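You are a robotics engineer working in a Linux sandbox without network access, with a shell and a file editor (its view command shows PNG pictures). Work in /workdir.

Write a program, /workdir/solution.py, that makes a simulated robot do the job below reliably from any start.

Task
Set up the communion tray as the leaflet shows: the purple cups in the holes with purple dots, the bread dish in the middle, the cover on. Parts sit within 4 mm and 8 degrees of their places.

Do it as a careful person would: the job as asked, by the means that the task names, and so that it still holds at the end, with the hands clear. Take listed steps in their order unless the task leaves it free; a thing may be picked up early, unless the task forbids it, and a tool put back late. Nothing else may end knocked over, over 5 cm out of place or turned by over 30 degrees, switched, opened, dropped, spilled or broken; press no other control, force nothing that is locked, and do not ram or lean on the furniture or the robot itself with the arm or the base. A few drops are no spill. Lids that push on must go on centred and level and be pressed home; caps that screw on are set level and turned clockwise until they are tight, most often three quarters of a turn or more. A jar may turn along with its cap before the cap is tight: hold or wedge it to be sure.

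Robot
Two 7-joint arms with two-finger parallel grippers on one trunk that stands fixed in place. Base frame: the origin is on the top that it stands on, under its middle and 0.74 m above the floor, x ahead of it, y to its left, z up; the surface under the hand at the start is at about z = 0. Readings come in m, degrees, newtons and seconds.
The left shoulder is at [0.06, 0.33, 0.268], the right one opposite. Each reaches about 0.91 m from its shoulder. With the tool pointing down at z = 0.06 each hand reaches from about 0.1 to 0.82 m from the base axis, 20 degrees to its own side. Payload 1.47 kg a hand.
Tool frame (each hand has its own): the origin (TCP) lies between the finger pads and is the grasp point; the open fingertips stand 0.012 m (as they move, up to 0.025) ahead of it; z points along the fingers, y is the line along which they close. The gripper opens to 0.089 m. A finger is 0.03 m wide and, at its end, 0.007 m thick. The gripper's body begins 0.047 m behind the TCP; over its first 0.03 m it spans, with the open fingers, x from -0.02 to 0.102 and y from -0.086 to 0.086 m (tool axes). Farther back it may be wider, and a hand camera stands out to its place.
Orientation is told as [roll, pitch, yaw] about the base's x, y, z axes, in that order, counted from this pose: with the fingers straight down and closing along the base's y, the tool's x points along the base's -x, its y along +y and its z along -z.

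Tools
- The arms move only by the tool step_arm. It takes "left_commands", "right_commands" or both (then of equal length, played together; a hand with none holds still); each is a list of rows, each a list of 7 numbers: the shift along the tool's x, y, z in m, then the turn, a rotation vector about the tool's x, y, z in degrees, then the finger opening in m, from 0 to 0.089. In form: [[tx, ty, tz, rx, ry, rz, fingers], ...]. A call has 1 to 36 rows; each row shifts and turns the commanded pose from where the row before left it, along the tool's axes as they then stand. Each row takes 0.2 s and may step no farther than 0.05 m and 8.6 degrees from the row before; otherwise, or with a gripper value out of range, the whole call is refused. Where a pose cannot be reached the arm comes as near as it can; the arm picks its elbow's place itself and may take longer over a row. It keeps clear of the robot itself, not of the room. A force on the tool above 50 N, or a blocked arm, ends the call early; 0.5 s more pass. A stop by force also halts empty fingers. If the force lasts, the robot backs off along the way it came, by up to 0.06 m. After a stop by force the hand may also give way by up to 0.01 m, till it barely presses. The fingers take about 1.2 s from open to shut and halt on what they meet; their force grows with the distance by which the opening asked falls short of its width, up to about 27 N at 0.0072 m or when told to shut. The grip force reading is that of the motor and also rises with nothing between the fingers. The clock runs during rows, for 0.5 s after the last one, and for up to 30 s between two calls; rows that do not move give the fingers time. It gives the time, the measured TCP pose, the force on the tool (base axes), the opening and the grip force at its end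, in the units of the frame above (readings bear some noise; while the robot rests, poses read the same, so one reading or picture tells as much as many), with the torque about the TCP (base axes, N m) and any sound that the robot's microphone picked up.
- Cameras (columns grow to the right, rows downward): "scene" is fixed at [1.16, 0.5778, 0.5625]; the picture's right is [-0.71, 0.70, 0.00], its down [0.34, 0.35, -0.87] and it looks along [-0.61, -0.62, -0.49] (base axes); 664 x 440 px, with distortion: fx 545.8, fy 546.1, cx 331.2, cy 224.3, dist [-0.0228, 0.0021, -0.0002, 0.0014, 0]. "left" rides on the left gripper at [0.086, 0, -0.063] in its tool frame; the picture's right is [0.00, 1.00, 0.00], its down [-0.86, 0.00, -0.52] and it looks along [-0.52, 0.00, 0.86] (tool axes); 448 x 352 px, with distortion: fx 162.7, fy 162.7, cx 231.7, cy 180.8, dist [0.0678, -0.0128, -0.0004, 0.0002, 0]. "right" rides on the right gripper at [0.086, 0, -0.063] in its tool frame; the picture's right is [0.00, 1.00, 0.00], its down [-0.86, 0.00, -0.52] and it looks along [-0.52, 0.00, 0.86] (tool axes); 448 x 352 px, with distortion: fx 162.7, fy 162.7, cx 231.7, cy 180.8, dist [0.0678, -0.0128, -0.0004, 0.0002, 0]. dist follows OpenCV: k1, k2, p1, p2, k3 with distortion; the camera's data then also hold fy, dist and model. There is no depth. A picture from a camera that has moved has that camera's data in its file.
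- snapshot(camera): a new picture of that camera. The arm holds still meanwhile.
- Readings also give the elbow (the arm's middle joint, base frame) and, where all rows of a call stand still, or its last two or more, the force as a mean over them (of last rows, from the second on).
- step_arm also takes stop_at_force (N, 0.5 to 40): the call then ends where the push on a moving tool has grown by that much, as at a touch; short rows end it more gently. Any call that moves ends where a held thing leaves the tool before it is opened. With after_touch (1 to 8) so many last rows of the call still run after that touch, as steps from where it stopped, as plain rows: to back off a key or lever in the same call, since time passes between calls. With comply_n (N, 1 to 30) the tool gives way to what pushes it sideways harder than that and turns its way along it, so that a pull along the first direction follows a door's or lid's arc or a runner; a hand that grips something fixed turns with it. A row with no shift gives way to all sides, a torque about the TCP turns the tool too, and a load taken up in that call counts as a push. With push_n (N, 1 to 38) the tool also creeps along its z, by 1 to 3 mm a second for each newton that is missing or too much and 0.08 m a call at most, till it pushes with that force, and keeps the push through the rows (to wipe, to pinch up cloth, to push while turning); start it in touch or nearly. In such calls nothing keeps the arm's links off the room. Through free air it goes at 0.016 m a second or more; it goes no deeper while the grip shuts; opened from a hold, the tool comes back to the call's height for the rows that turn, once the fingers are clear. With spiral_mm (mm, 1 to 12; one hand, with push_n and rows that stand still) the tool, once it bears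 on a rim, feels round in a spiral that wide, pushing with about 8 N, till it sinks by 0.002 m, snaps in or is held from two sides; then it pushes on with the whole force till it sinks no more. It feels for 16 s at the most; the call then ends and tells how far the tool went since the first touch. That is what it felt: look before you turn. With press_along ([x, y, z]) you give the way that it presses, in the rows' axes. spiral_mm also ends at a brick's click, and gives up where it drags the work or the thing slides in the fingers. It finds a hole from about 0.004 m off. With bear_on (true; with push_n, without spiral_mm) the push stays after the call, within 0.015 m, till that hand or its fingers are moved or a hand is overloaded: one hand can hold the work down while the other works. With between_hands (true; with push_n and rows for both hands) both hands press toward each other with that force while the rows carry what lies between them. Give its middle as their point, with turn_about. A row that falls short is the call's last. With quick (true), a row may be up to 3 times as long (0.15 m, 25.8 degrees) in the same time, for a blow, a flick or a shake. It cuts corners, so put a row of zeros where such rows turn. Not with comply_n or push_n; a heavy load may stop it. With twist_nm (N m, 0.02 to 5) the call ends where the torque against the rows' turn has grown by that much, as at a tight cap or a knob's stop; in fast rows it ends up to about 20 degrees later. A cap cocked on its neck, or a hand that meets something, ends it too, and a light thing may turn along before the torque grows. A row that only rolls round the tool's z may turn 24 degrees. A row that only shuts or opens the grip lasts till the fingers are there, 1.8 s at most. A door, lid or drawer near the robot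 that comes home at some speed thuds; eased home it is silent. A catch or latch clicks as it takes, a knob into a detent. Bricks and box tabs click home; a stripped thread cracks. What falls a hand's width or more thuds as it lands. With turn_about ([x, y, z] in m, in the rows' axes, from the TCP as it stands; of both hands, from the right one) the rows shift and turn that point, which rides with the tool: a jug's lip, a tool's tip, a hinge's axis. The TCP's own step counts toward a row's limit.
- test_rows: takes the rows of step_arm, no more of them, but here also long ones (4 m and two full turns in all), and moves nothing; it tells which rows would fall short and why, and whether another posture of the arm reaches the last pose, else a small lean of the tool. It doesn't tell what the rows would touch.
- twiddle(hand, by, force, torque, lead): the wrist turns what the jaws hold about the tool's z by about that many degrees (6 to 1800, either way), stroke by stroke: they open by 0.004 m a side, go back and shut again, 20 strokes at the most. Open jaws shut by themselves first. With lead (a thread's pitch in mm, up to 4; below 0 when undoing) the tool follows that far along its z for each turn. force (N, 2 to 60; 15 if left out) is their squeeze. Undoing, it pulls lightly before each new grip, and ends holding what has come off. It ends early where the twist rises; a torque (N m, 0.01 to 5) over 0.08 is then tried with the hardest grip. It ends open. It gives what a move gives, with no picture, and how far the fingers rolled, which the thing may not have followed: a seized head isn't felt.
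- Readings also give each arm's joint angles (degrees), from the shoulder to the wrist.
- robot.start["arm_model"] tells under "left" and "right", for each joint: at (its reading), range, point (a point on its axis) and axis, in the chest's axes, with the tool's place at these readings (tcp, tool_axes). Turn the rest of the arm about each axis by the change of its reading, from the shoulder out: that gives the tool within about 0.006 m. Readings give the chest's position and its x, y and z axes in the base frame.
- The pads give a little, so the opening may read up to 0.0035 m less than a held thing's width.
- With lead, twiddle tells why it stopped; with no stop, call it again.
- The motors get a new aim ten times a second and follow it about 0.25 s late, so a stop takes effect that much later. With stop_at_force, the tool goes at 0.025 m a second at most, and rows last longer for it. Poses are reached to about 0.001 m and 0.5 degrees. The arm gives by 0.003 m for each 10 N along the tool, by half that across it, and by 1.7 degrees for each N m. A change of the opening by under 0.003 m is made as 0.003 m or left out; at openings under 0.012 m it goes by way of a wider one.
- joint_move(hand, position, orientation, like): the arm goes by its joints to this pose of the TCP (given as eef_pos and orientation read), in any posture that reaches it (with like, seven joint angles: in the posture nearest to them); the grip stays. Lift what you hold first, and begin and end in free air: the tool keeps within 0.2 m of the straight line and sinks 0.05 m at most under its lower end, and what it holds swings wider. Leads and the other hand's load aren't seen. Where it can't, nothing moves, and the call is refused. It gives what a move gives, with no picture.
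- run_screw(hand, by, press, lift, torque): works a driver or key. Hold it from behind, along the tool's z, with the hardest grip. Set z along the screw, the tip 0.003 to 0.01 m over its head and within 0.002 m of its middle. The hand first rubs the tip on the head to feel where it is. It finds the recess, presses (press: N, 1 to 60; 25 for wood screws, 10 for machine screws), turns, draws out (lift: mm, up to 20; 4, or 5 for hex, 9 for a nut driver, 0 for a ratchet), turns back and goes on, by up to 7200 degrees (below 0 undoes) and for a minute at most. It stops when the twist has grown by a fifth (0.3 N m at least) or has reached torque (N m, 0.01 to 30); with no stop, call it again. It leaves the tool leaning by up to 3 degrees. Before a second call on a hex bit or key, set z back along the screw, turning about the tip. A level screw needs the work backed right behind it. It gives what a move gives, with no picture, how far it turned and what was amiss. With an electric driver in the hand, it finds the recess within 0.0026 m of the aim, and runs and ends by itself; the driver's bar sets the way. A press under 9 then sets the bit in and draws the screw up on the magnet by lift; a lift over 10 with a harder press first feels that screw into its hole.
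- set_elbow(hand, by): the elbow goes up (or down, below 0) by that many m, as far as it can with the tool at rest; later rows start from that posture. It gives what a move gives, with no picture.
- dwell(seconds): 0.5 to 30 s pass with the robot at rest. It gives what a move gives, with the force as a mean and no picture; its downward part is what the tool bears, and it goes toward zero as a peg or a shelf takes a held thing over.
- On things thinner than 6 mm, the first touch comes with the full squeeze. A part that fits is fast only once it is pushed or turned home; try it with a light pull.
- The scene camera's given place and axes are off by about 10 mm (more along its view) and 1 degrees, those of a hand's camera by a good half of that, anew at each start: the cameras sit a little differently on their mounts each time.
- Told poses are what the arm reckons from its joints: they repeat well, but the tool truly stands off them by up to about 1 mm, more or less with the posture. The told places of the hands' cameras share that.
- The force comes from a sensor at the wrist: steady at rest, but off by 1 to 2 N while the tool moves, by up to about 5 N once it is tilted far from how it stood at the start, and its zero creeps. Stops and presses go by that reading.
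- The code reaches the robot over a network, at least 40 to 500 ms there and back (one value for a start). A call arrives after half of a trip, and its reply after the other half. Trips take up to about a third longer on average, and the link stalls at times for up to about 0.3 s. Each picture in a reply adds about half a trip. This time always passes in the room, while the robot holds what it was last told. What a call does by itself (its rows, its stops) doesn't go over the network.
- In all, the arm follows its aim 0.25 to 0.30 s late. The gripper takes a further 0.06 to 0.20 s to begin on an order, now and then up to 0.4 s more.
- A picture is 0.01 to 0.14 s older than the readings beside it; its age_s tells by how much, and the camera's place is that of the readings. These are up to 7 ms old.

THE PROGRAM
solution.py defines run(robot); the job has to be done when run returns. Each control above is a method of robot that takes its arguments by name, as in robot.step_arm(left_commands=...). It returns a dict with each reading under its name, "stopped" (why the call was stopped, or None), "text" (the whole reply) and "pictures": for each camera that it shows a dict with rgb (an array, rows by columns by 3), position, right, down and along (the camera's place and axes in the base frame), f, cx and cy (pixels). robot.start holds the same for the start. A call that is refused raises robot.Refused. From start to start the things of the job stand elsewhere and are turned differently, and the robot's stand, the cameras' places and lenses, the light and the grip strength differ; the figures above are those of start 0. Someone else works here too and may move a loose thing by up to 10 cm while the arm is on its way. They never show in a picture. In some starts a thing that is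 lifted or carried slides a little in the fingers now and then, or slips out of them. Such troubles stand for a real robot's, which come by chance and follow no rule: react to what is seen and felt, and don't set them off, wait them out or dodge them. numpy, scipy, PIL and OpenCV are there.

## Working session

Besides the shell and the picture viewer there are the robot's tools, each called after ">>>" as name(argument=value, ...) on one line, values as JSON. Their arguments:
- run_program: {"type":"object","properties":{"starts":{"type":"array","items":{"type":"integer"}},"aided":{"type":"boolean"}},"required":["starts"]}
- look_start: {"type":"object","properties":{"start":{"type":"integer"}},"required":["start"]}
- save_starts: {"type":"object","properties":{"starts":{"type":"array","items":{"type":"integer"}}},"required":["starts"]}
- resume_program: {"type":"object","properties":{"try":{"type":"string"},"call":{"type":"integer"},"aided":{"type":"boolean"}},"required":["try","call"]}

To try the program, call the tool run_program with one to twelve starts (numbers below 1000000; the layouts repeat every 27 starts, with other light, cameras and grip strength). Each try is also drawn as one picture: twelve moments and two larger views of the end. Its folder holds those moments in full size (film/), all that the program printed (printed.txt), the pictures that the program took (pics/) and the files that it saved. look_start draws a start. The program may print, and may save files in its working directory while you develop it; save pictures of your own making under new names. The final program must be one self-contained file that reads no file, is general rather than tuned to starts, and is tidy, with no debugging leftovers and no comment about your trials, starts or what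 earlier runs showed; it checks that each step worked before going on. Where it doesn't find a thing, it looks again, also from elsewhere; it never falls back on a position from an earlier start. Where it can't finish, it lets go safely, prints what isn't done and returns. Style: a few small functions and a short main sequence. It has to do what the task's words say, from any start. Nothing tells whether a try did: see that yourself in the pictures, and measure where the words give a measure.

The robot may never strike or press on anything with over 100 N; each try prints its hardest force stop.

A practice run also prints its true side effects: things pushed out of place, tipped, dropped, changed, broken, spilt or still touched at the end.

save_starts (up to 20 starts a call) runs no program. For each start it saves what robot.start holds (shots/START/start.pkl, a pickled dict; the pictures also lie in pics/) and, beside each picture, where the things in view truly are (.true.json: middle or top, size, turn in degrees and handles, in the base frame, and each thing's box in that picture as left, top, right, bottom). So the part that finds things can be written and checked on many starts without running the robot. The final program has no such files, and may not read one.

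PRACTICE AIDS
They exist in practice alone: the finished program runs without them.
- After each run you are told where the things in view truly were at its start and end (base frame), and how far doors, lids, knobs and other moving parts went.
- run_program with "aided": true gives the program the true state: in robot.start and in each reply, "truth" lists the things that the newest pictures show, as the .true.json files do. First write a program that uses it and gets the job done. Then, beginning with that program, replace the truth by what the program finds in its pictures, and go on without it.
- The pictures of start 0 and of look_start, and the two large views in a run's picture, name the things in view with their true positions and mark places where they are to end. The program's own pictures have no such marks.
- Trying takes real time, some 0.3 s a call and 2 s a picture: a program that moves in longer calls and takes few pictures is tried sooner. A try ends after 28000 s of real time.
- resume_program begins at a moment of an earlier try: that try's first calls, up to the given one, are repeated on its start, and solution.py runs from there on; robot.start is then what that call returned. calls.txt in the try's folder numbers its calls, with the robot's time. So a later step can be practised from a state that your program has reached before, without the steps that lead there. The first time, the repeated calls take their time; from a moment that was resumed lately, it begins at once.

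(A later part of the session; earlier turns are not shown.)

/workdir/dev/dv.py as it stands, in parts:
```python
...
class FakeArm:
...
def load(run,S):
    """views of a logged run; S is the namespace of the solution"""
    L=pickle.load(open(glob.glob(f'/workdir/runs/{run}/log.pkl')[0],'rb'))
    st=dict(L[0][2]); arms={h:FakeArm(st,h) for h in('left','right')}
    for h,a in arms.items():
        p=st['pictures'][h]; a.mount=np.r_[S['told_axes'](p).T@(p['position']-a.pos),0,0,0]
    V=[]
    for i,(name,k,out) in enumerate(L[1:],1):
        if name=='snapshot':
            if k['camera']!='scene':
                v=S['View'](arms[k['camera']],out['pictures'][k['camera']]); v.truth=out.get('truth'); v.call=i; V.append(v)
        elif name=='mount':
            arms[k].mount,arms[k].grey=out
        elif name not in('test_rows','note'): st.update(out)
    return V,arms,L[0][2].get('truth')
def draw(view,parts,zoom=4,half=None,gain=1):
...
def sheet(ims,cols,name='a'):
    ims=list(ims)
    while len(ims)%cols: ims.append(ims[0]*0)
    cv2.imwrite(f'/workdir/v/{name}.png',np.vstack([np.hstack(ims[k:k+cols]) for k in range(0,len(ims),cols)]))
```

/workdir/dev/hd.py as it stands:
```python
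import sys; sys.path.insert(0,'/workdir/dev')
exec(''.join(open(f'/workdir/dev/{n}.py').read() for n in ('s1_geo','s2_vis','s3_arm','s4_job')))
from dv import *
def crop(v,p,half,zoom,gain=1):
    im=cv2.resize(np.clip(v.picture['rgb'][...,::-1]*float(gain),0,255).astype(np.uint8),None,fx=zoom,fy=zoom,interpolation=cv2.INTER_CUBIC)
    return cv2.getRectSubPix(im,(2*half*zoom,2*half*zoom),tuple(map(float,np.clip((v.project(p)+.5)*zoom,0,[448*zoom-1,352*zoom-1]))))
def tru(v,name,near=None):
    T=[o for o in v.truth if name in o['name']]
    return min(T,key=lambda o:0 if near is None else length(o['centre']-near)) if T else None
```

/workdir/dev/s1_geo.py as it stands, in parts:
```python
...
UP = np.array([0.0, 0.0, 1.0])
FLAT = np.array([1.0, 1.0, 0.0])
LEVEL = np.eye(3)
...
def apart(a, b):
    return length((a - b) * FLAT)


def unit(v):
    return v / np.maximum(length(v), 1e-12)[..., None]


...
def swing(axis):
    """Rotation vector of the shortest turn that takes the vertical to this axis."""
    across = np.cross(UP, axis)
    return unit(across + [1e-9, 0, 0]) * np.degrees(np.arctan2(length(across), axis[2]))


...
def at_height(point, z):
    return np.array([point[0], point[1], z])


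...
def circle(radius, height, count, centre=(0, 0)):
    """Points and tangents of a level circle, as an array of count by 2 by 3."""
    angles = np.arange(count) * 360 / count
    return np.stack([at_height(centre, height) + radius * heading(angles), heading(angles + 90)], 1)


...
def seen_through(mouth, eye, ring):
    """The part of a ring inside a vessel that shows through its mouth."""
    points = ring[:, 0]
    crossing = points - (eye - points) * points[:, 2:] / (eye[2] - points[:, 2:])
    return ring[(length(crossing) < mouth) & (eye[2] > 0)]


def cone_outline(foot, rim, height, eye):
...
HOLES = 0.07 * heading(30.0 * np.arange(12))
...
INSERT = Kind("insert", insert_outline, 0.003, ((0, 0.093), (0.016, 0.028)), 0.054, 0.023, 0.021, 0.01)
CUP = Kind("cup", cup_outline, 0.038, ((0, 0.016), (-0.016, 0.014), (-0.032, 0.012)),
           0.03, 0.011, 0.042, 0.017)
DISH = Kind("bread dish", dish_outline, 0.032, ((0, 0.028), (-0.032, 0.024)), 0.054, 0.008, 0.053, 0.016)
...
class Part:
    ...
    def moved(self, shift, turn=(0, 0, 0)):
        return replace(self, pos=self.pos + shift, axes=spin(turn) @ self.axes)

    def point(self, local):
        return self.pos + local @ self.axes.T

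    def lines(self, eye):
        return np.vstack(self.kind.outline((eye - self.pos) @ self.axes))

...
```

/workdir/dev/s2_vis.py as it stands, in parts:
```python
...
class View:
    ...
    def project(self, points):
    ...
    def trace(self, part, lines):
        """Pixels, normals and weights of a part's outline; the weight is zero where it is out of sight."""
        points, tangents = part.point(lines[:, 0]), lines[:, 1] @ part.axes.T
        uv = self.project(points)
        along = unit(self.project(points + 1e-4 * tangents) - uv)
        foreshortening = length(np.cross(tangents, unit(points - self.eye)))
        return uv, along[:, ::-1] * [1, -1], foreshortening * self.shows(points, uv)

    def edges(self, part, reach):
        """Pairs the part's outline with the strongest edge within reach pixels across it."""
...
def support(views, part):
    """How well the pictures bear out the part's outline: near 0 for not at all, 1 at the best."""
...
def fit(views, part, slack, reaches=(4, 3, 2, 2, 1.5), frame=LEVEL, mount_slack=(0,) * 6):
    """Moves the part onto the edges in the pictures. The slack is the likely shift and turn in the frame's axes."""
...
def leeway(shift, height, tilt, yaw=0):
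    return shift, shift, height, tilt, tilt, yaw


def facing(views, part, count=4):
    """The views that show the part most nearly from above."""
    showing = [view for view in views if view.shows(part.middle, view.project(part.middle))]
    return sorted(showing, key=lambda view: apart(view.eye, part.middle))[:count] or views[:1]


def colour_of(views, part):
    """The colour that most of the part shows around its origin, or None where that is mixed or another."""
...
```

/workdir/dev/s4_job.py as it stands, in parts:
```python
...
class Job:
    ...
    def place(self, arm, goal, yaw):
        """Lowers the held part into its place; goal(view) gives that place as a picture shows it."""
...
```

View /workdir/v/a.png

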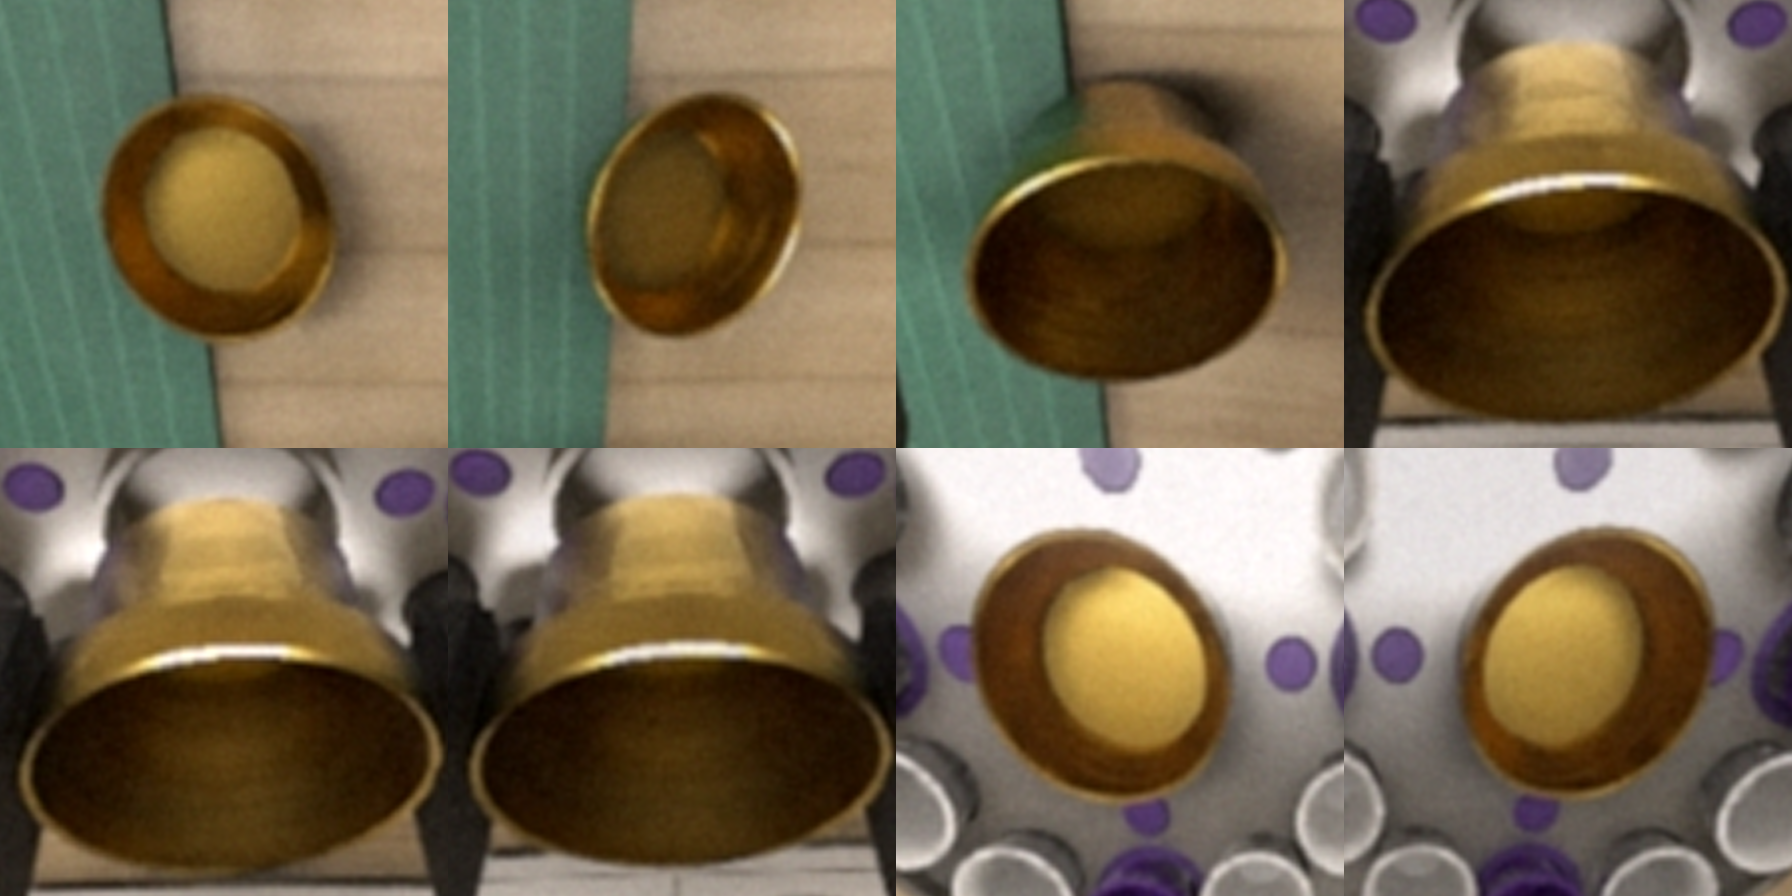

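```bash
cd /workdir; cat > dev/u3.py <<'E'
exec(open('/workdir/dev/hd.py').read())
V,arms,T=load('011_start4',globals())
D={v.call:v for v in V}
def outl(eye):
    return cone_outline(0.0235, 0.028, 0.032, eye) + [circle(0.0262,0,40),seen_through(0.026, eye, circle(0.0215, -0.03, 32))]
K=replace(DISH,outline=outl)
ims=[]
for calls in ([565,568],[531,534,538],[545],[551]):
    vs=[D[c] for c in calls]; o=tru(vs[0],'dish')
    p=Part(K,np.array(o['centre'])+.016*UP,LEVEL)
    f=fit(vs,p,leeway(.004,.004,10),(5,4,3,2,2,1.5,1.2))
    print(calls,((f.middle-o['centre'])*1000).round(1),swing(f.axis).round(1),o['tilt'],support(vs,f))
    for v in vs[-2:]: ims.append(draw(v,[f],5,58))
sheet(ims,3)
E
python3 dev/u3.py
```

```text
[565, 568] [ 0.4 -0.2 -0.2] [1.7 2.8 0. ] 0 0.9069292390561446
[531, 534, 538] [ 0.3 -0.3 -1.1] [10.1  1.8  0. ] 12 0.805424384752508
[545] [-0.4 -0.7 -1.2] [ 3.  -0.9  0. ] 4 0.6262624272496957
[551] [ 0.1 -0.6 -0.6] [-0.3 -3.7  0. ] 6 0.516620129347909
```

View /workdir/v/a.png

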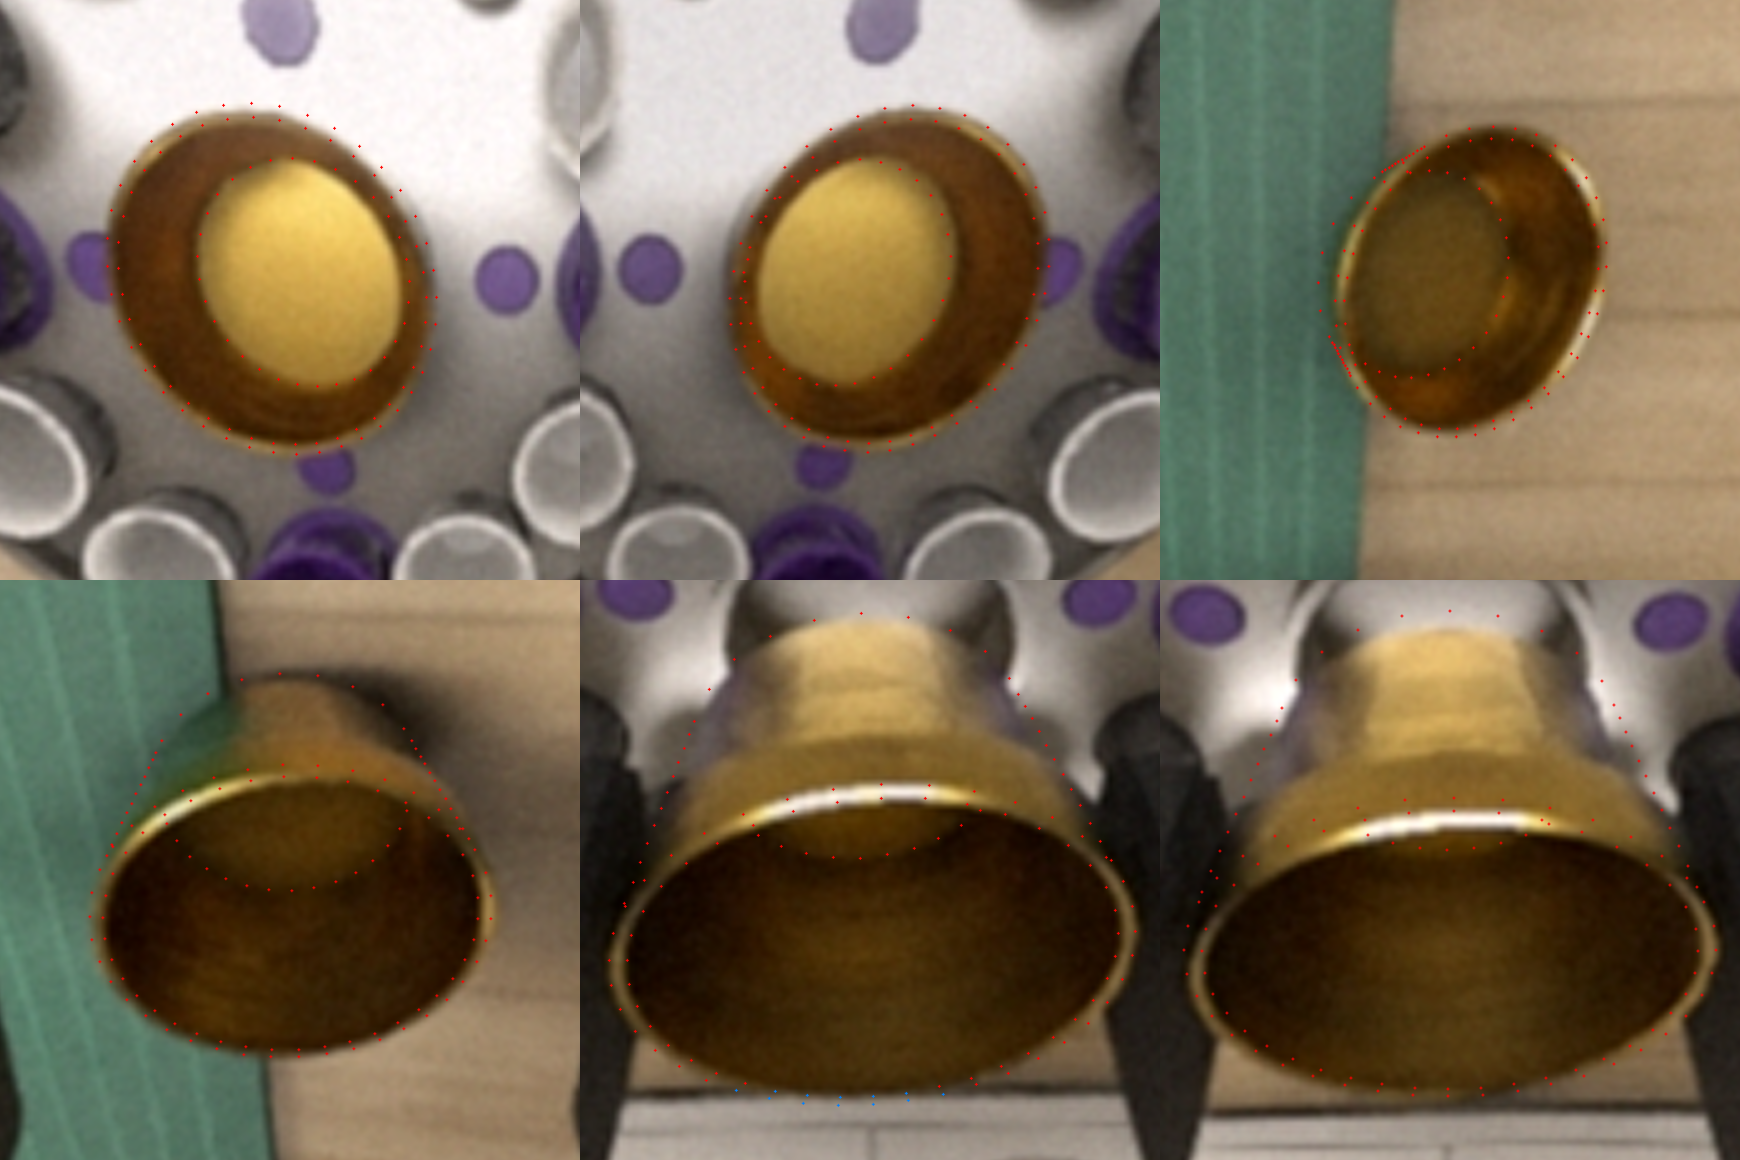

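```bash
cd /workdir; cat > dev/u3.py <<'E'
exec(open('/workdir/dev/hd.py').read())
V,arms,T=load('011_start4',globals())
D={v.call:v for v in V}
V0,_,_=load('011_start0',globals())
sets=[[D[c] for c in calls] for calls in ([565,568],[531,534,538],[545],[551],[557])]
o=[o for o in V0[0].truth if 0]
sets.append(facing([v for v in V0 if v.arm.name=='right' and v.call>67 and v.call<100],Part(DISH,np.array([.669,-.439,.036]),LEVEL),4))
def run(par,show=False):
    ro,ri,rf,rfl,dfl=par
    def outl(eye):
        foot=circle(rf,-0.032,24)
        return [circle(ro,0,40),circle(ri,0,40),seen_through(ri, eye, circle(rfl, -dfl, 32)),foot[unit(foot[:,0]*FLAT)@eye>0.06]]
    K=replace(DISH,outline=outl); res=[];ims=[]
    for vs in sets:
        o=tru(vs[0],'dish'); p=Part(K,np.array(o['centre'])+.016*UP,LEVEL)
        f=fit(vs,p,leeway(.004,.004,10),(5,4,3,2,2,1.5,1.2))
        ms=[]
        for v in vs:
            pts,uv,n,w=v.edges(f,1.5); m=((v.project(f.point(pts))-uv)*n).sum(1); ms.append((w*np.exp(-m*m/.5)).sum()/max(v.trace(f,f.lines(v.eye))[2].sum(),1))
        res.append(np.mean(ms))
        if show: print(((f.middle-o['centre'])*1000).round(1),swing(f.axis).round(1),o['tilt'],round(support(vs,f),2),res[-1]); ims.append(draw(vs[-1],[f],5,58))
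    if show: sheet(ims,3)
    return np.mean(res)
par=np.array([.028,.0262,.022,.0215,.03]); best=run(par)
for st in (.001,.0005,.00025):
  for it in range(2):
    for i in range(5):
        for s in (st,-st):
            q=par.copy(); q[i]+=s; r=run(q)
            if r>best: best,par=r,q
  print(par,best)
run(par,True)
E
python3 dev/u3.py
```

```text
[0.027  0.0272 0.022  0.0215 0.03  ] 0.572110541671972
[0.0265 0.0267 0.022  0.0215 0.03  ] 0.6043041828733132
[0.0267 0.0267 0.0217 0.0215 0.03  ] 0.6059315208420851
[ 1.  -0.  -0.1] [0.3 2.2 0. ] 0 0.93 0.5880423250706608
[ 0.2 -0.1 -0.9] [9.2 2.2 0. ] 12 0.87 0.5612677736264112
[ 0.1 -0.3 -1.3] [ 2.4 -0.2  0. ] 4 0.76 0.6687953003497691
[-1.  -0.2 -0.9] [ 1.7 -3.3  0. ] 6 0.74 0.6052703319225032
[-1.5 -0.8 -2.1] [ 0.7 -0.9  0. ] 3 0.74 0.6847294220069943
[ 0.6 -0.4 -0.5] [ 8.9 -1.1  0. ] 12 0.85 0.5274839720761724
```

View /workdir/v/a.png

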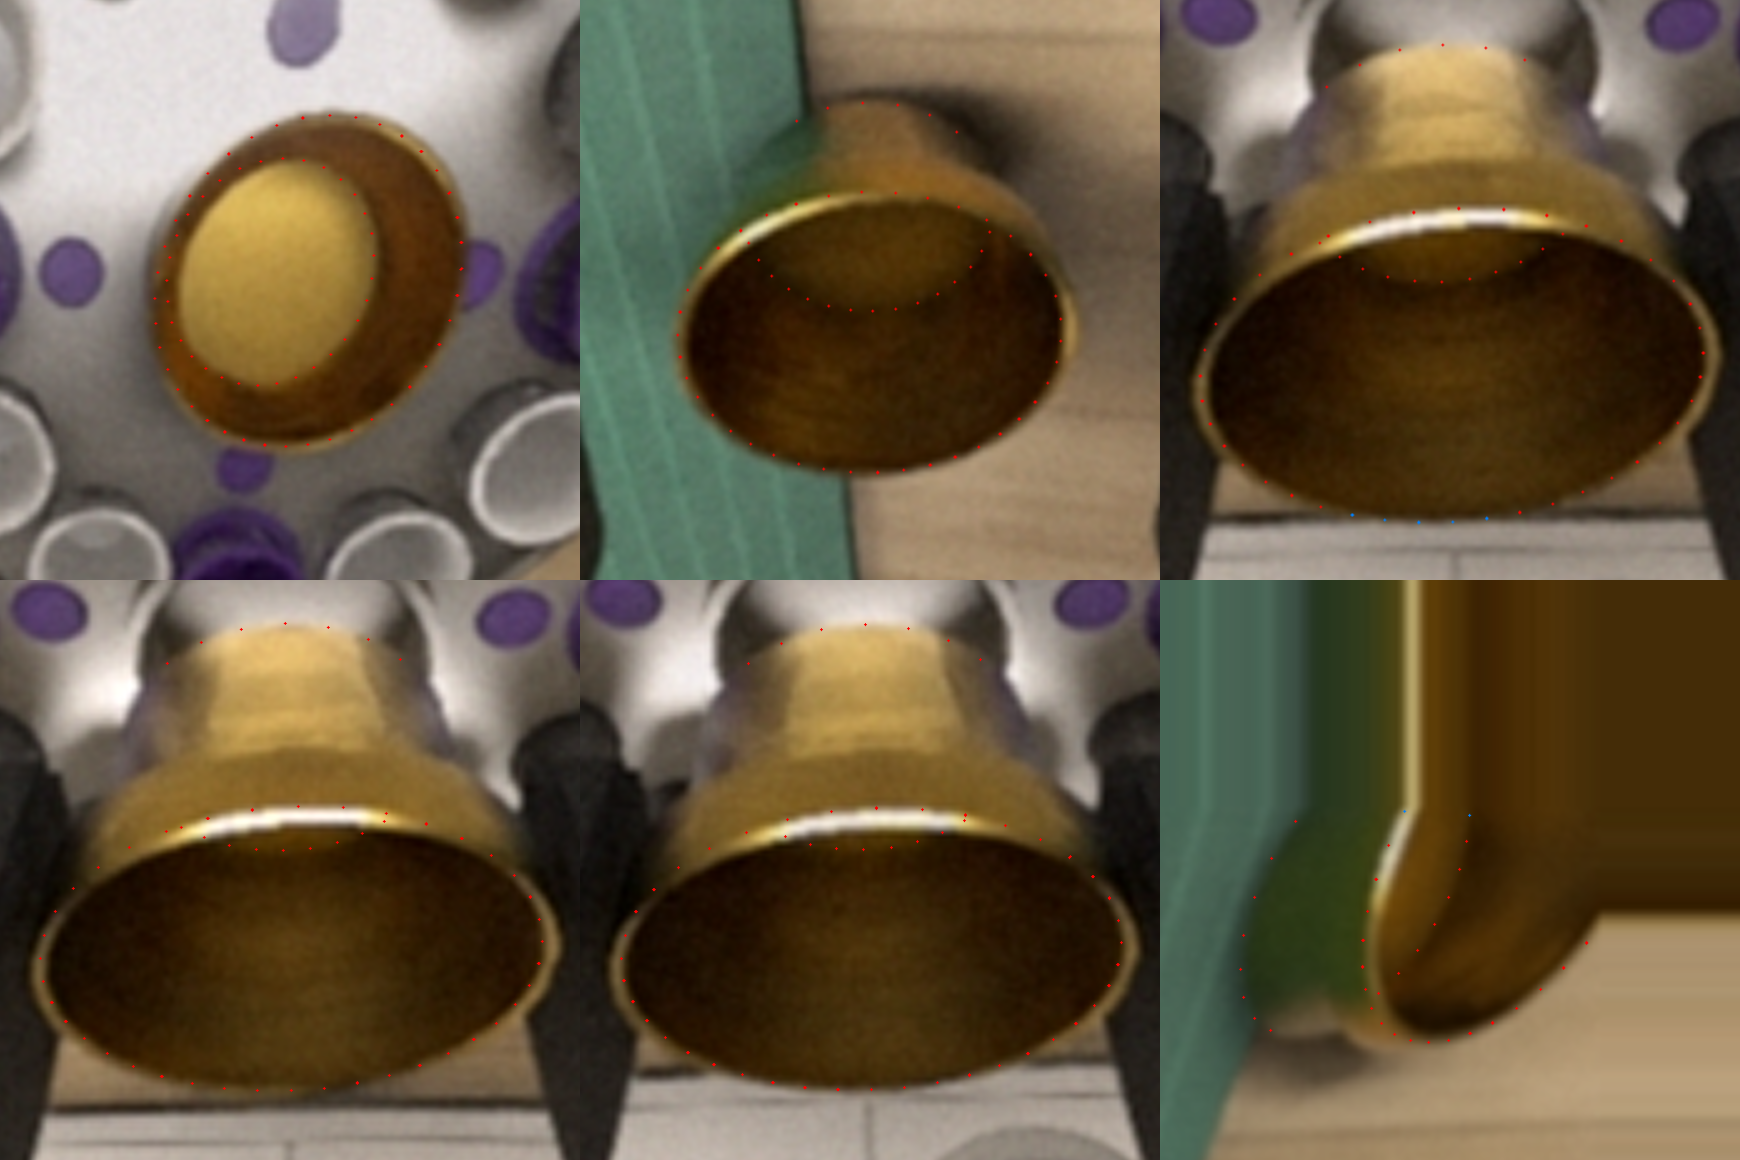

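```bash
cd /workdir; cat > dev/u4.py <<'E'
exec(open('/workdir/dev/hd.py').read())
import re
cases=[]
for run in ('011_start4','011_start0'):
    V,arms,T=load(run,globals()); D={v.call:v for v in V}
    L=pickle.load(open(f'/workdir/runs/{run}/log.pkl','rb'))
    txt=open(f'/workdir/runs/{run}/log.txt').read()
    for m in re.finditer(r'#(\d+) +grip 0.024 .*\n.*place .*\n.*place.fit \[\[v(\d+)\] M\] -> <(\w+) cup',txt):
        g,c,col=int(m[1]),int(m[2]),m[3]; v=D[c]
        a=FakeArm(L[g-1][2],v.arm.name)
        axes=v.tool@a.axes.T
        o=tru(v,'n cup',v.tcp)
        p=Part(CUP,np.array(o['centre'])+.019*axes[:,2],axes,col)
        cases.append((v,p,o['tilt']))
print(len(cases),[(round(p.tilt),t) for v,p,t in cases])
def test(outl,slack,show=False):
    K=replace(CUP,outline=outl); E=[];ims=[]
    for v,p,t in cases:
        q=replace(p,kind=K).moved(v.tool@[.0015,0,.001])
        f=fit([v],q,slack,(5,4,3,2,2,1.5),v.tool)
        E.append(np.r_[(f.pos-p.pos)@v.tool*1000,(f.point(-.038*UP)-p.point(-.038*UP))@v.tool[:,:2]*1000,support([v],f)])
        if show: ims.append(draw(v,[f],4,38))
    E=np.array(E); print(E.mean(0).round(2),E.std(0).round(2),np.abs(E).max(0).round(1))
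    if show: sheet(ims[:18],6)
for rim in (.0145,.015,.0155,.016):
  for foot in (.0105,.0115):
    print(rim,foot,end=' '); test(lambda eye:cone_outline(foot,rim,.038,eye),(0.002, 0.0005, 0.003, 1, 5, 1))
test(cup_outline,(0.002, 0.0005, 0.003, 1, 5, 1),True)
E
python3 dev/u4.py
```

```text
23 [(3, 3), (4, 4), (8, 8), (6, 6), (4, 4), (3, 3), (1, 1), (3, 3), (2, 2), (2, 2), (4, 4), (2, 2), (5, 5), (7, 7), (1, 1), (8, 8), (8, 8), (1, 1), (11, 9), (0, 0), (2, 2), (8, 8), (3, 3)]
0.0145 0.0105 [ 1.57  0.28 -0.7   1.18  0.36  0.64] [1.58 0.47 1.02 1.2  0.67 0.05] [4.4 1.3 3.1 4.2 1.7 0.7]
0.0145 0.0115 [ 0.87  0.28 -0.08  0.03  0.43  0.61] [1.33 0.42 1.2  1.6  0.63 0.07] [3.  1.2 3.1 4.1 1.8 0.7]
0.015 0.0105 [0.53 0.25 0.16 0.73 0.34 0.62] [1.5  0.49 0.97 1.26 0.71 0.06] [3.2 1.2 3.  4.  1.6 0.7]
0.015 0.0115 [ 0.02  0.31  0.75 -0.46  0.42  0.6 ] [1.31 0.47 1.2  1.79 0.65 0.08] [2.6 1.4 3.7 4.6 1.8 0.7]
0.0155 0.0105 [0.22 0.22 0.82 0.17 0.33 0.59] [1.14 0.49 0.78 1.3  0.76 0.06] [2.7 1.2 3.3 3.1 1.7 0.7]
0.0155 0.0115 [-0.44  0.28  1.44 -0.99  0.37  0.57] [1.53 0.45 1.15 1.48 0.65 0.09] [4.1 1.3 4.2 2.7 1.8 0.7]
0.016 0.0105 [-0.36  0.2   1.49 -0.23  0.35  0.57] [1.07 0.45 0.71 1.27 0.71 0.06] [2.8 1.1 3.6 2.8 1.6 0.7]
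0.016 0.0115 [-1.    0.23  2.05 -1.25  0.36  0.54] [1.61 0.43 1.21 1.65 0.64 0.1 ] [3.9 1.2 4.5 3.2 1.7 0.7]
[0.22 0.22 0.82 0.17 0.33 0.59] [1.14 0.49 0.78 1.3  0.76 0.06] [2.7 1.2 3.3 3.1 1.7 0.7]
```

View /workdir/v/a.png

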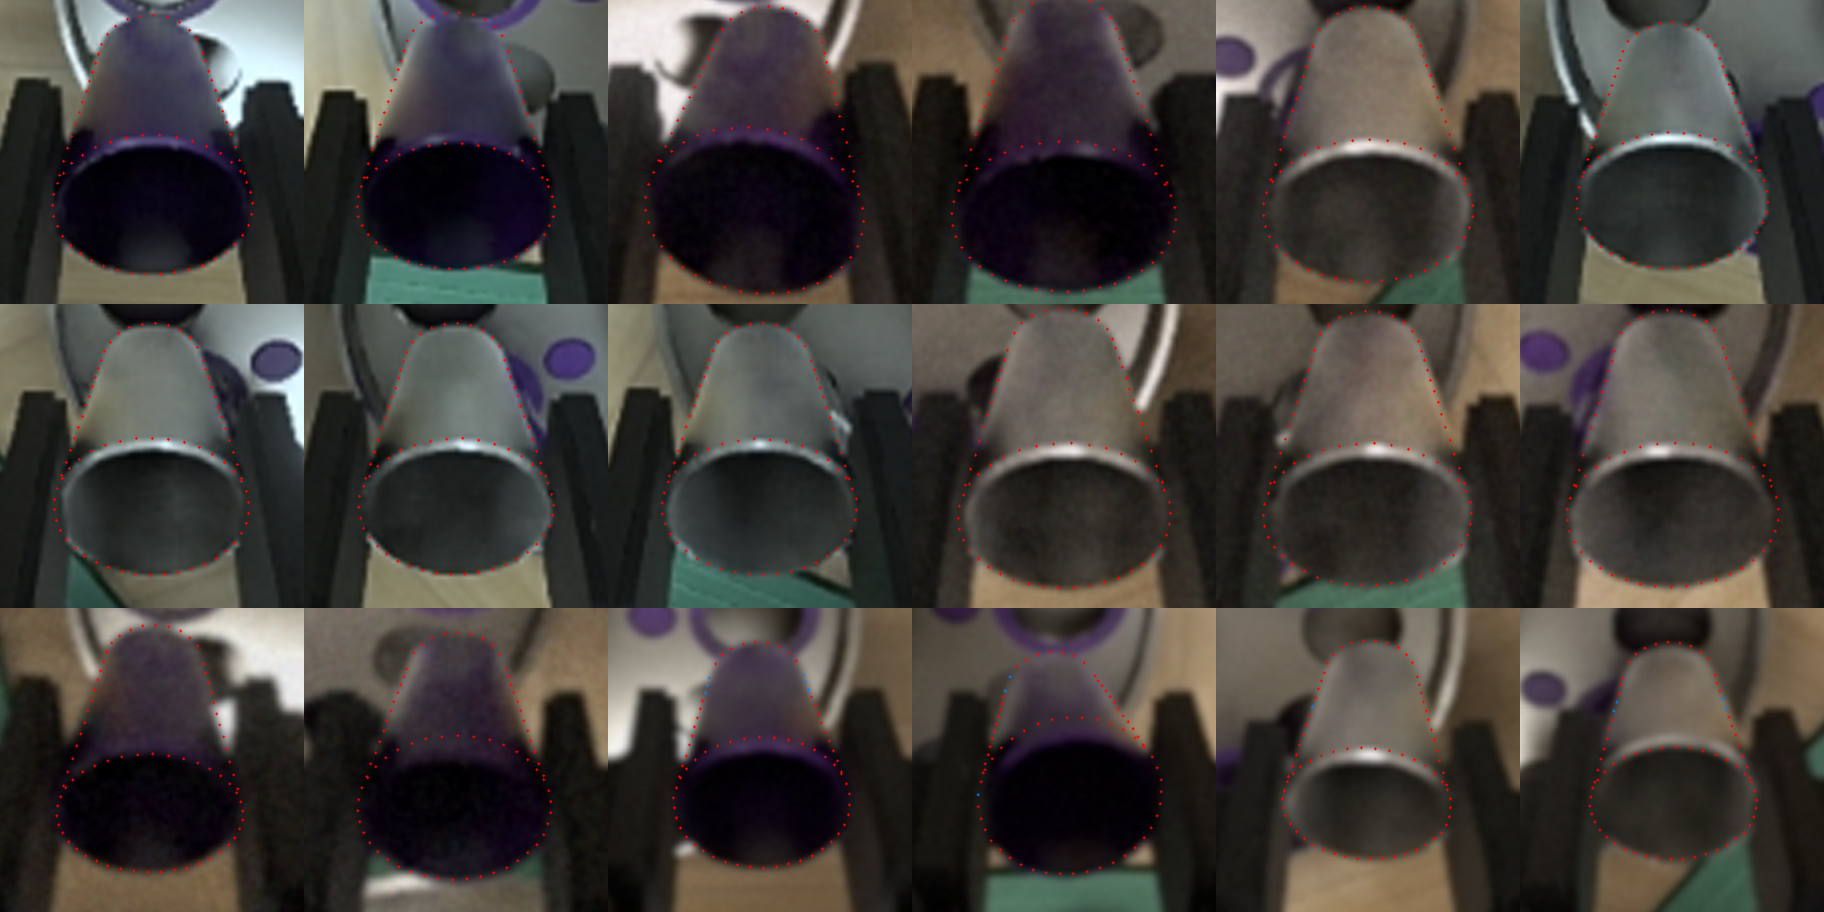

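```bash
cd /workdir; python3 - <<'E'
s=open('dev/u4.py').read()
s=s[:s.index('for rim in')]
s+='''
def mk(rim,foot,sh,side):
    def o(eye):
        L=cone_outline(foot,side,.038,eye)
        return [circle(rim,0,40,-sh*unit(eye)[:2])]+L[1:]
    return o
for rim in (.0145,.015,.0155):
  for sh in (.0006,.0012,.0018):
   for foot,side in ((.0105,.0155),(.011,.015)):
    print(rim,sh,foot,side,end=' '); test(mk(rim,foot,sh,side),(0.002, 0.0005, 0.003, 1, 5, 1))
'''
open('dev/u5.py','w').write(s)
E
python3 dev/u5.py
```

```text
23 [(3, 3), (4, 4), (8, 8), (6, 6), (4, 4), (3, 3), (1, 1), (3, 3), (2, 2), (2, 2), (4, 4), (2, 2), (5, 5), (7, 7), (1, 1), (8, 8), (8, 8), (1, 1), (11, 9), (0, 0), (2, 2), (8, 8), (3, 3)]
0.0145 0.0006 0.0105 0.0155 [0.86 0.23 0.02 0.63 0.36 0.64] [1.22 0.46 0.84 1.14 0.74 0.05] [3.2 0.9 2.4 2.7 1.8 0.7]
0.0145 0.0006 0.011 0.015 [0.67 0.25 0.26 0.1  0.36 0.63] [1.33 0.44 0.95 1.23 0.7  0.05] [3.4 0.8 2.6 3.  1.8 0.7]
0.0145 0.0012 0.0105 0.0155 [0.54 0.24 0.48 0.43 0.36 0.64] [0.9  0.44 0.87 1.22 0.73 0.05] [1.9 0.9 2.9 3.2 1.8 0.7]
0.0145 0.0012 0.011 0.015 [ 0.3   0.28  0.76 -0.19  0.36  0.63] [1.05 0.43 0.98 1.29 0.7  0.05] [2.7 0.9 3.2 3.1 1.8 0.7]
0.0145 0.0018 0.0105 0.0155 [0.52 0.25 0.88 0.18 0.37 0.64] [0.89 0.46 0.86 1.21 0.74 0.04] [2.  1.  3.2 3.2 1.8 0.7]
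0.0145 0.0018 0.011 0.015 [ 0.29  0.27  1.1  -0.24  0.38  0.62] [0.81 0.44 0.93 1.2  0.69 0.04] [2.1 0.9 3.  3.1 1.8 0.7]
0.015 0.0006 0.0105 0.0155 [0.43 0.24 0.62 0.4  0.35 0.62] [1.46 0.5  0.91 1.23 0.75 0.05] [3.  1.  3.4 3.  1.7 0.7]
0.015 0.0006 0.011 0.015 [ 0.2   0.27  0.85 -0.04  0.36  0.61] [1.27 0.49 0.98 1.31 0.7  0.06] [2.4 1.3 3.3 3.6 1.8 0.7]
0.015 0.0012 0.0105 0.0155 [0.02 0.23 1.1  0.18 0.36 0.62] [1.32 0.49 0.91 1.2  0.75 0.06] [3.  1.  3.8 3.  1.6 0.7]
0.015 0.0012 0.011 0.015 [ 0.05  0.26  1.24 -0.18  0.38  0.61] [1.24 0.47 0.95 1.21 0.71 0.06] [2.3 1.2 3.5 3.3 1.8 0.7]
0.015 0.0018 0.0105 0.0155 [-0.29  0.24  1.5   0.16  0.37  0.62] [0.86 0.49 0.8  1.05 0.71 0.05] [1.9 1.  3.9 2.8 1.6 0.7]
0.015 0.0018 0.011 0.015 [-0.32  0.25  1.67 -0.25  0.38  0.61] [0.94 0.45 0.83 1.15 0.69 0.06] [1.9 1.  3.  2.8 1.7 0.7]
0.0155 0.0006 0.0105 0.0155 [-0.14  0.23  1.27  0.1   0.33  0.6 ] [1.28 0.48 0.82 1.35 0.75 0.06] [2.7 1.2 3.9 3.  1.7 0.7]
0.0155 0.0006 0.011 0.015 [-0.41  0.25  1.52 -0.36  0.29  0.59] [1.06 0.47 0.86 1.55 0.74 0.07] [2.8 1.3 2.4 3.5 1.7 0.7]
0.0155 0.0012 0.0105 0.0155 [-0.39  0.22  1.64  0.1   0.34  0.6 ] [1.21 0.49 0.84 1.17 0.71 0.06] [2.4 1.2 4.2 2.8 1.7 0.7]
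0.0155 0.0012 0.011 0.015 [-0.59  0.26  1.83 -0.26  0.35  0.59] [1.03 0.48 0.87 1.38 0.69 0.07] [2.8 1.3 2.8 3.  1.7 0.7]
0.0155 0.0018 0.0105 0.0155 [-0.53  0.22  2.01 -0.04  0.36  0.6 ] [1.06 0.48 0.82 1.18 0.7  0.06] [2.6 1.  4.5 2.7 1.5 0.7]
0.0155 0.0018 0.011 0.015 [-0.47  0.26  2.07 -0.2   0.37  0.59] [1.07 0.44 1.03 1.68 0.64 0.08] [2.5 1.2 3.3 4.4 1.7 0.7]
```

```bash
cd /workdir; cat > dev/u6.py <<'E'
exec(open('/workdir/dev/hd.py').read())
import re
cases=[]
for run in ('011_start4','011_start0'):
    V,arms,T=load(run,globals()); D={v.call:v for v in V}
    txt=open(f'/workdir/runs/{run}/log.txt').read()
    for m in re.finditer(r'#(\d+) +holes \[(.*?)\] \[(.*)\]',txt):
        c=int(m[1])-1; multi=',' in m[3]; filled=eval('['+m[2]+']')
        vs=[v for v in V if v.call<=c][-3 if multi else -1:]
        o=tru(vs[0],'insert') or tru(vs[0],'n tray')
        ins=fit(vs,Part(INSERT,at_height(o['centre'],.021),LEVEL),leeway(.002,0,0,2),(3,2,1.5))
        for i in range(12):
            seat=Part(CUP,at_height(ins.point(HOLES[i]),CUP.seat),LEVEL)
            if multi or apart(seat.pos,vs[0].tcp)<.05: cases.append((run,multi,i,i in filled,vs,seat))
RIM=replace(CUP,outline=lambda eye:[circle(.015,0,40)])
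def f0(vs,seat): return support(vs,fit(vs,seat,leeway(.002,.003,3),(3,2,1.5)))
def f1(vs,seat):
    return support(vs,fit(vs,seat,leeway(.0015,.001,0),(2,1.5)))
def f2(vs,seat):
    seat=replace(seat,kind=RIM); return support(vs,fit(vs,seat,leeway(.0015,.001,0),(2,1.5)))
def f3(vs,seat):
    vs=[v for v in vs if apart(v.eye,seat.pos)>.05]
    seat=replace(seat,kind=RIM); return support(vs,fit(vs,seat,leeway(.0015,.001,0),(2,1.5)))
def f4(vs,seat):
    vs=[v for v in vs if apart(v.eye,seat.pos)>.05]
    return support(vs,fit(vs,seat,leeway(.0015,.001,0),(2,1.5)))
for f in (f0,f1,f2,f3,f4):
    R={}
    for run,multi,i,full,vs,seat in cases: R.setdefault((multi,i%3==0,full),[]).append(f(vs,seat))
    print(f.__name__,' | '.join(f"{'M' if k[0] else 's'}{'P' if k[1] else 'W'}{'full' if k[2] else 'mt'} {min(r):.2f}-{max(r):.2f}" for k,r in sorted(R.items())))
from collections import Counter
print(Counter((multi,i%3==0,full,colour_of(vs,seat)) for run,multi,i,full,vs,seat in cases))
E
python3 dev/u6.py; grep -c 'place \[' runs/011*/log.txt;  grep -c 'feel True' runs/011*/log.txt
```

```text
f0 sWmt -0.09-0.37 | sWfull 0.49-0.81 | sPfull 0.29-0.80 | MWmt 0.13-0.26 | MWfull 0.38-0.78 | MPmt 0.23-0.49 | MPfull 0.59-0.79
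f1 sWmt -0.11-0.38 | sWfull 0.43-0.73 | sPfull 0.25-0.74 | MWmt 0.11-0.26 | MWfull 0.39-0.67 | MPmt 0.22-0.49 | MPfull 0.57-0.73
f2 sWmt -0.05-0.28 | sWfull 0.51-0.81 | sPfull 0.52-0.84 | MWmt -0.03-0.18 | MWfull 0.47-0.76 | MPmt -0.02-0.46 | MPfull 0.67-0.85
runs/011_start0/log.txt:12
runs/011_start4/log.txt:15
runs/011_start0/log.txt:22
runs/011_start4/log.txt:17Traceback (most recent call last):
  File "/workdir/dev/u6.py", line 29, in <module>
    for run,multi,i,full,vs,seat in cases: R.setdefault((multi,i%3==0,full),[]).append(f(vs,seat))
                                                                                       ~^^^^^^^^^
  File "/workdir/dev/u6.py", line 23, in f3
    seat=replace(seat,kind=RIM); return support(vs,fit(vs,seat,leeway(.0015,.001,0),(2,1.5)))
                                                   ~~~^^^^^^^^^^^^^^^^^^^^^^^^^^^^^^^^^^^^^^
  File "<string>", line 291, in fit
IndexError: list index out of range
```

```bash
cd /workdir; sed -i 's/for f in (f0,f1,f2,f3,f4)/for f in (f2,)/' dev/u6.py; python3 dev/u6.py; grep -B4 -A8 'feel True .* [12][0-9]\.[0-9]\] z' runs/011_start0/log.txt | cut -c1-150 | head -60
```

```text
f2 sWmt -0.05-0.28 | sWfull 0.51-0.81 | sPfull 0.52-0.84 | MWmt -0.03-0.18 | MWfull 0.47-0.76 | MPmt -0.02-0.46 | MPfull 0.67-0.85
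Counter({(True, False, True, 'white'): 37, (True, False, False, 'white'): 27, (False, False, False, 'white'): 24, (False, True, True, 'purple'): 23, (False, False, True, 'white'): 22, (True, True, True, 'purple'): 18, (True, True, True, None): 6, (True, True, False, 'white'): 4, (True, True, False, None): 4})
 242.3 #270 place [ right  -209.643]
 245.7 #275   place.fit [[v274] M] -> <white cup [ 0.488  -0.0886  0.0705] t7 b11 d[ 2.  -0.6  4.5] t8 y101.0>
 245.7 #275   goal.fit [[v274]] -> < insert [ 0.5214 -0.0248  0.0197] t1 b0 d[-0.5 -0.8  0.7] t0 y-90.0>
 245.7 #275   goal.support [[v274]] -> 0.596
 249.3 #278   feel True [ 1.   0.1 12.6] z 0.0584
 250.8 #279   grip 0.043 0.0433 0.1 [0.0, 0.1, 0.5]
 252.0 #282   holes [0, 3, 6, 8, 9] [0.51]
 252.0 #282 pick [ right <white cup [ 0.6663 -0.1917  0.0255] t2 b-0 d[-1.7  0.3  0.5] t0 y90.0> -149.520]
 255.2 #288   inspect.ranked [] -> [[0.859 <white cup [ 0.6684 -0.1924  0.0294] t1 b-0 d[ 0.4 -0.4  4.4] t0 y90.0>]]
 255.2 #288   pick.best_grasp [right] -> [0.056 [ 0.6683 -0.1928  0.0593] M]
 257.8 #292   pick.fit [[v291]] -> <white cup [ 0.6694 -0.1921  0.0294] t1 b-0 d[ 1.4 -0.1  4.4] t0 y90.0>
 257.8 #292   pick.support [[v291]] -> 0.700
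 260.1 #293   feel False [-0.2 -0.3 -0.6] z 0.0587
--
 285.2 #318 place [ right  -239.815]
 289.2 #323   place.fit [[v322] M] -> <white cup [ 0.462  -0.0622  0.069 ] t3 b2 d[-0.  -4.2  1. ] t9 y98.0>
 289.2 #323   goal.fit [[v322]] -> < insert [ 0.5214 -0.0248  0.0197] t1 b0 d[ 0.5 -0.7  0.7] t0 y-90.0>
 289.2 #323   goal.support [[v322]] -> 0.547
 292.1 #326   feel True [-0.4  0.4 24.7] z 0.0728
 292.9 #329   place.fit [[v328] M] -> <white cup [ 0.4606 -0.0593  0.0716] t0 b3 d[-0.4 -2.3  0.6] t8 y98.0>
 292.9 #329   goal.fit [[v328]] -> < insert [ 0.5213 -0.0243  0.0197] t1 b0 d[-0.6 -0.2  0.7] t0 y-90.0>
 292.9 #329   goal.support [[v328]] -> 0.582
 295.9 #332   feel True [ 1.  -0.3 24.2] z 0.0725
 296.7 #335   place.fit [[v334] M] -> <white cup [ 0.4602 -0.0593  0.0708] t1 b2 d[-0.8 -2.3 -0.2] t9 y98.0>
 296.7 #335   goal.fit [[v334]] -> < insert [ 0.5218 -0.0245  0.0197] t1 b0 d[-0.2 -0.4  0.7] t0 y-90.0>
 296.7 #335   goal.support [[v334]] -> 0.602
 299.7 #338   feel True [-0.1  0.  25. ] z 0.0737
 300.5 #341   place.fit [[v340] M] -> <white cup [ 0.4606 -0.0595  0.0701] t1 b3 d[-1.4 -1.5  0.1] t8 y98.0>
 300.5 #341   goal.fit [[v340]] -> < insert [ 0.5218 -0.0243  0.0197] t1 b0 d[-0.1 -0.3  0.7] t0 y-90.0>
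 300.5 #341   goal.support [[v340]] -> 0.573
 304.3 #344   feel True [0.  0.2 9.1] z 0.0581
--
 369.4 #409 place [ left  149.316]
 373.0 #414   place.fit [[v413] M] -> <white cup [0.5581 0.037  0.0675] t4 b-3 d[ 2.1 -2.   0.5] t8 y82.0>
 373.0 #414   goal.fit [[v413]] -> < insert [ 0.5232 -0.0228  0.0197] t1 b-1 d[1.2 1.3 0.7] t0 y-90.0>
 373.0 #414   goal.support [[v413]] -> 0.479
 376.1 #417   feel True [-0.2 -0.5 24.6] z 0.0725
 377.7 #420   place.fit [[v419] M] -> <white cup [0.5584 0.0383 0.0692] t1 b-3 d[ 1.4 -0.7  0.2] t8 y82.0>
 377.7 #420   goal.fit [[v419]] -> < insert [ 0.5231 -0.0225  0.0197] t1 b-1 d[1.1 1.6 0.7] t0 y-90.0>
 377.7 #420   goal.support [[v419]] -> 0.451
 381.5 #423   feel True [-0.5 -0.4  9.3] z 0.0577
 382.9 #424   grip 0.043 0.0424 0.0 [-0.1, 0.0, 0.0]
 384.3 #427   holes [0, 2, 3, 4, 6, 7, 8, 9, 10, 11] [0.61]
 384.3 #427 pick [ left <white cup [0.5997 0.2748 0.0225] t5 b0 d[-1.3  3.8 -2.5] t0 y90.0> 239.015]
 387.6 #433   inspect.ranked [] -> [[0.858 <white cup [0.6024 0.2715 0.0284] t3 b-0 d[1.4 0.5 3.4] t0 y90.0>]]
```

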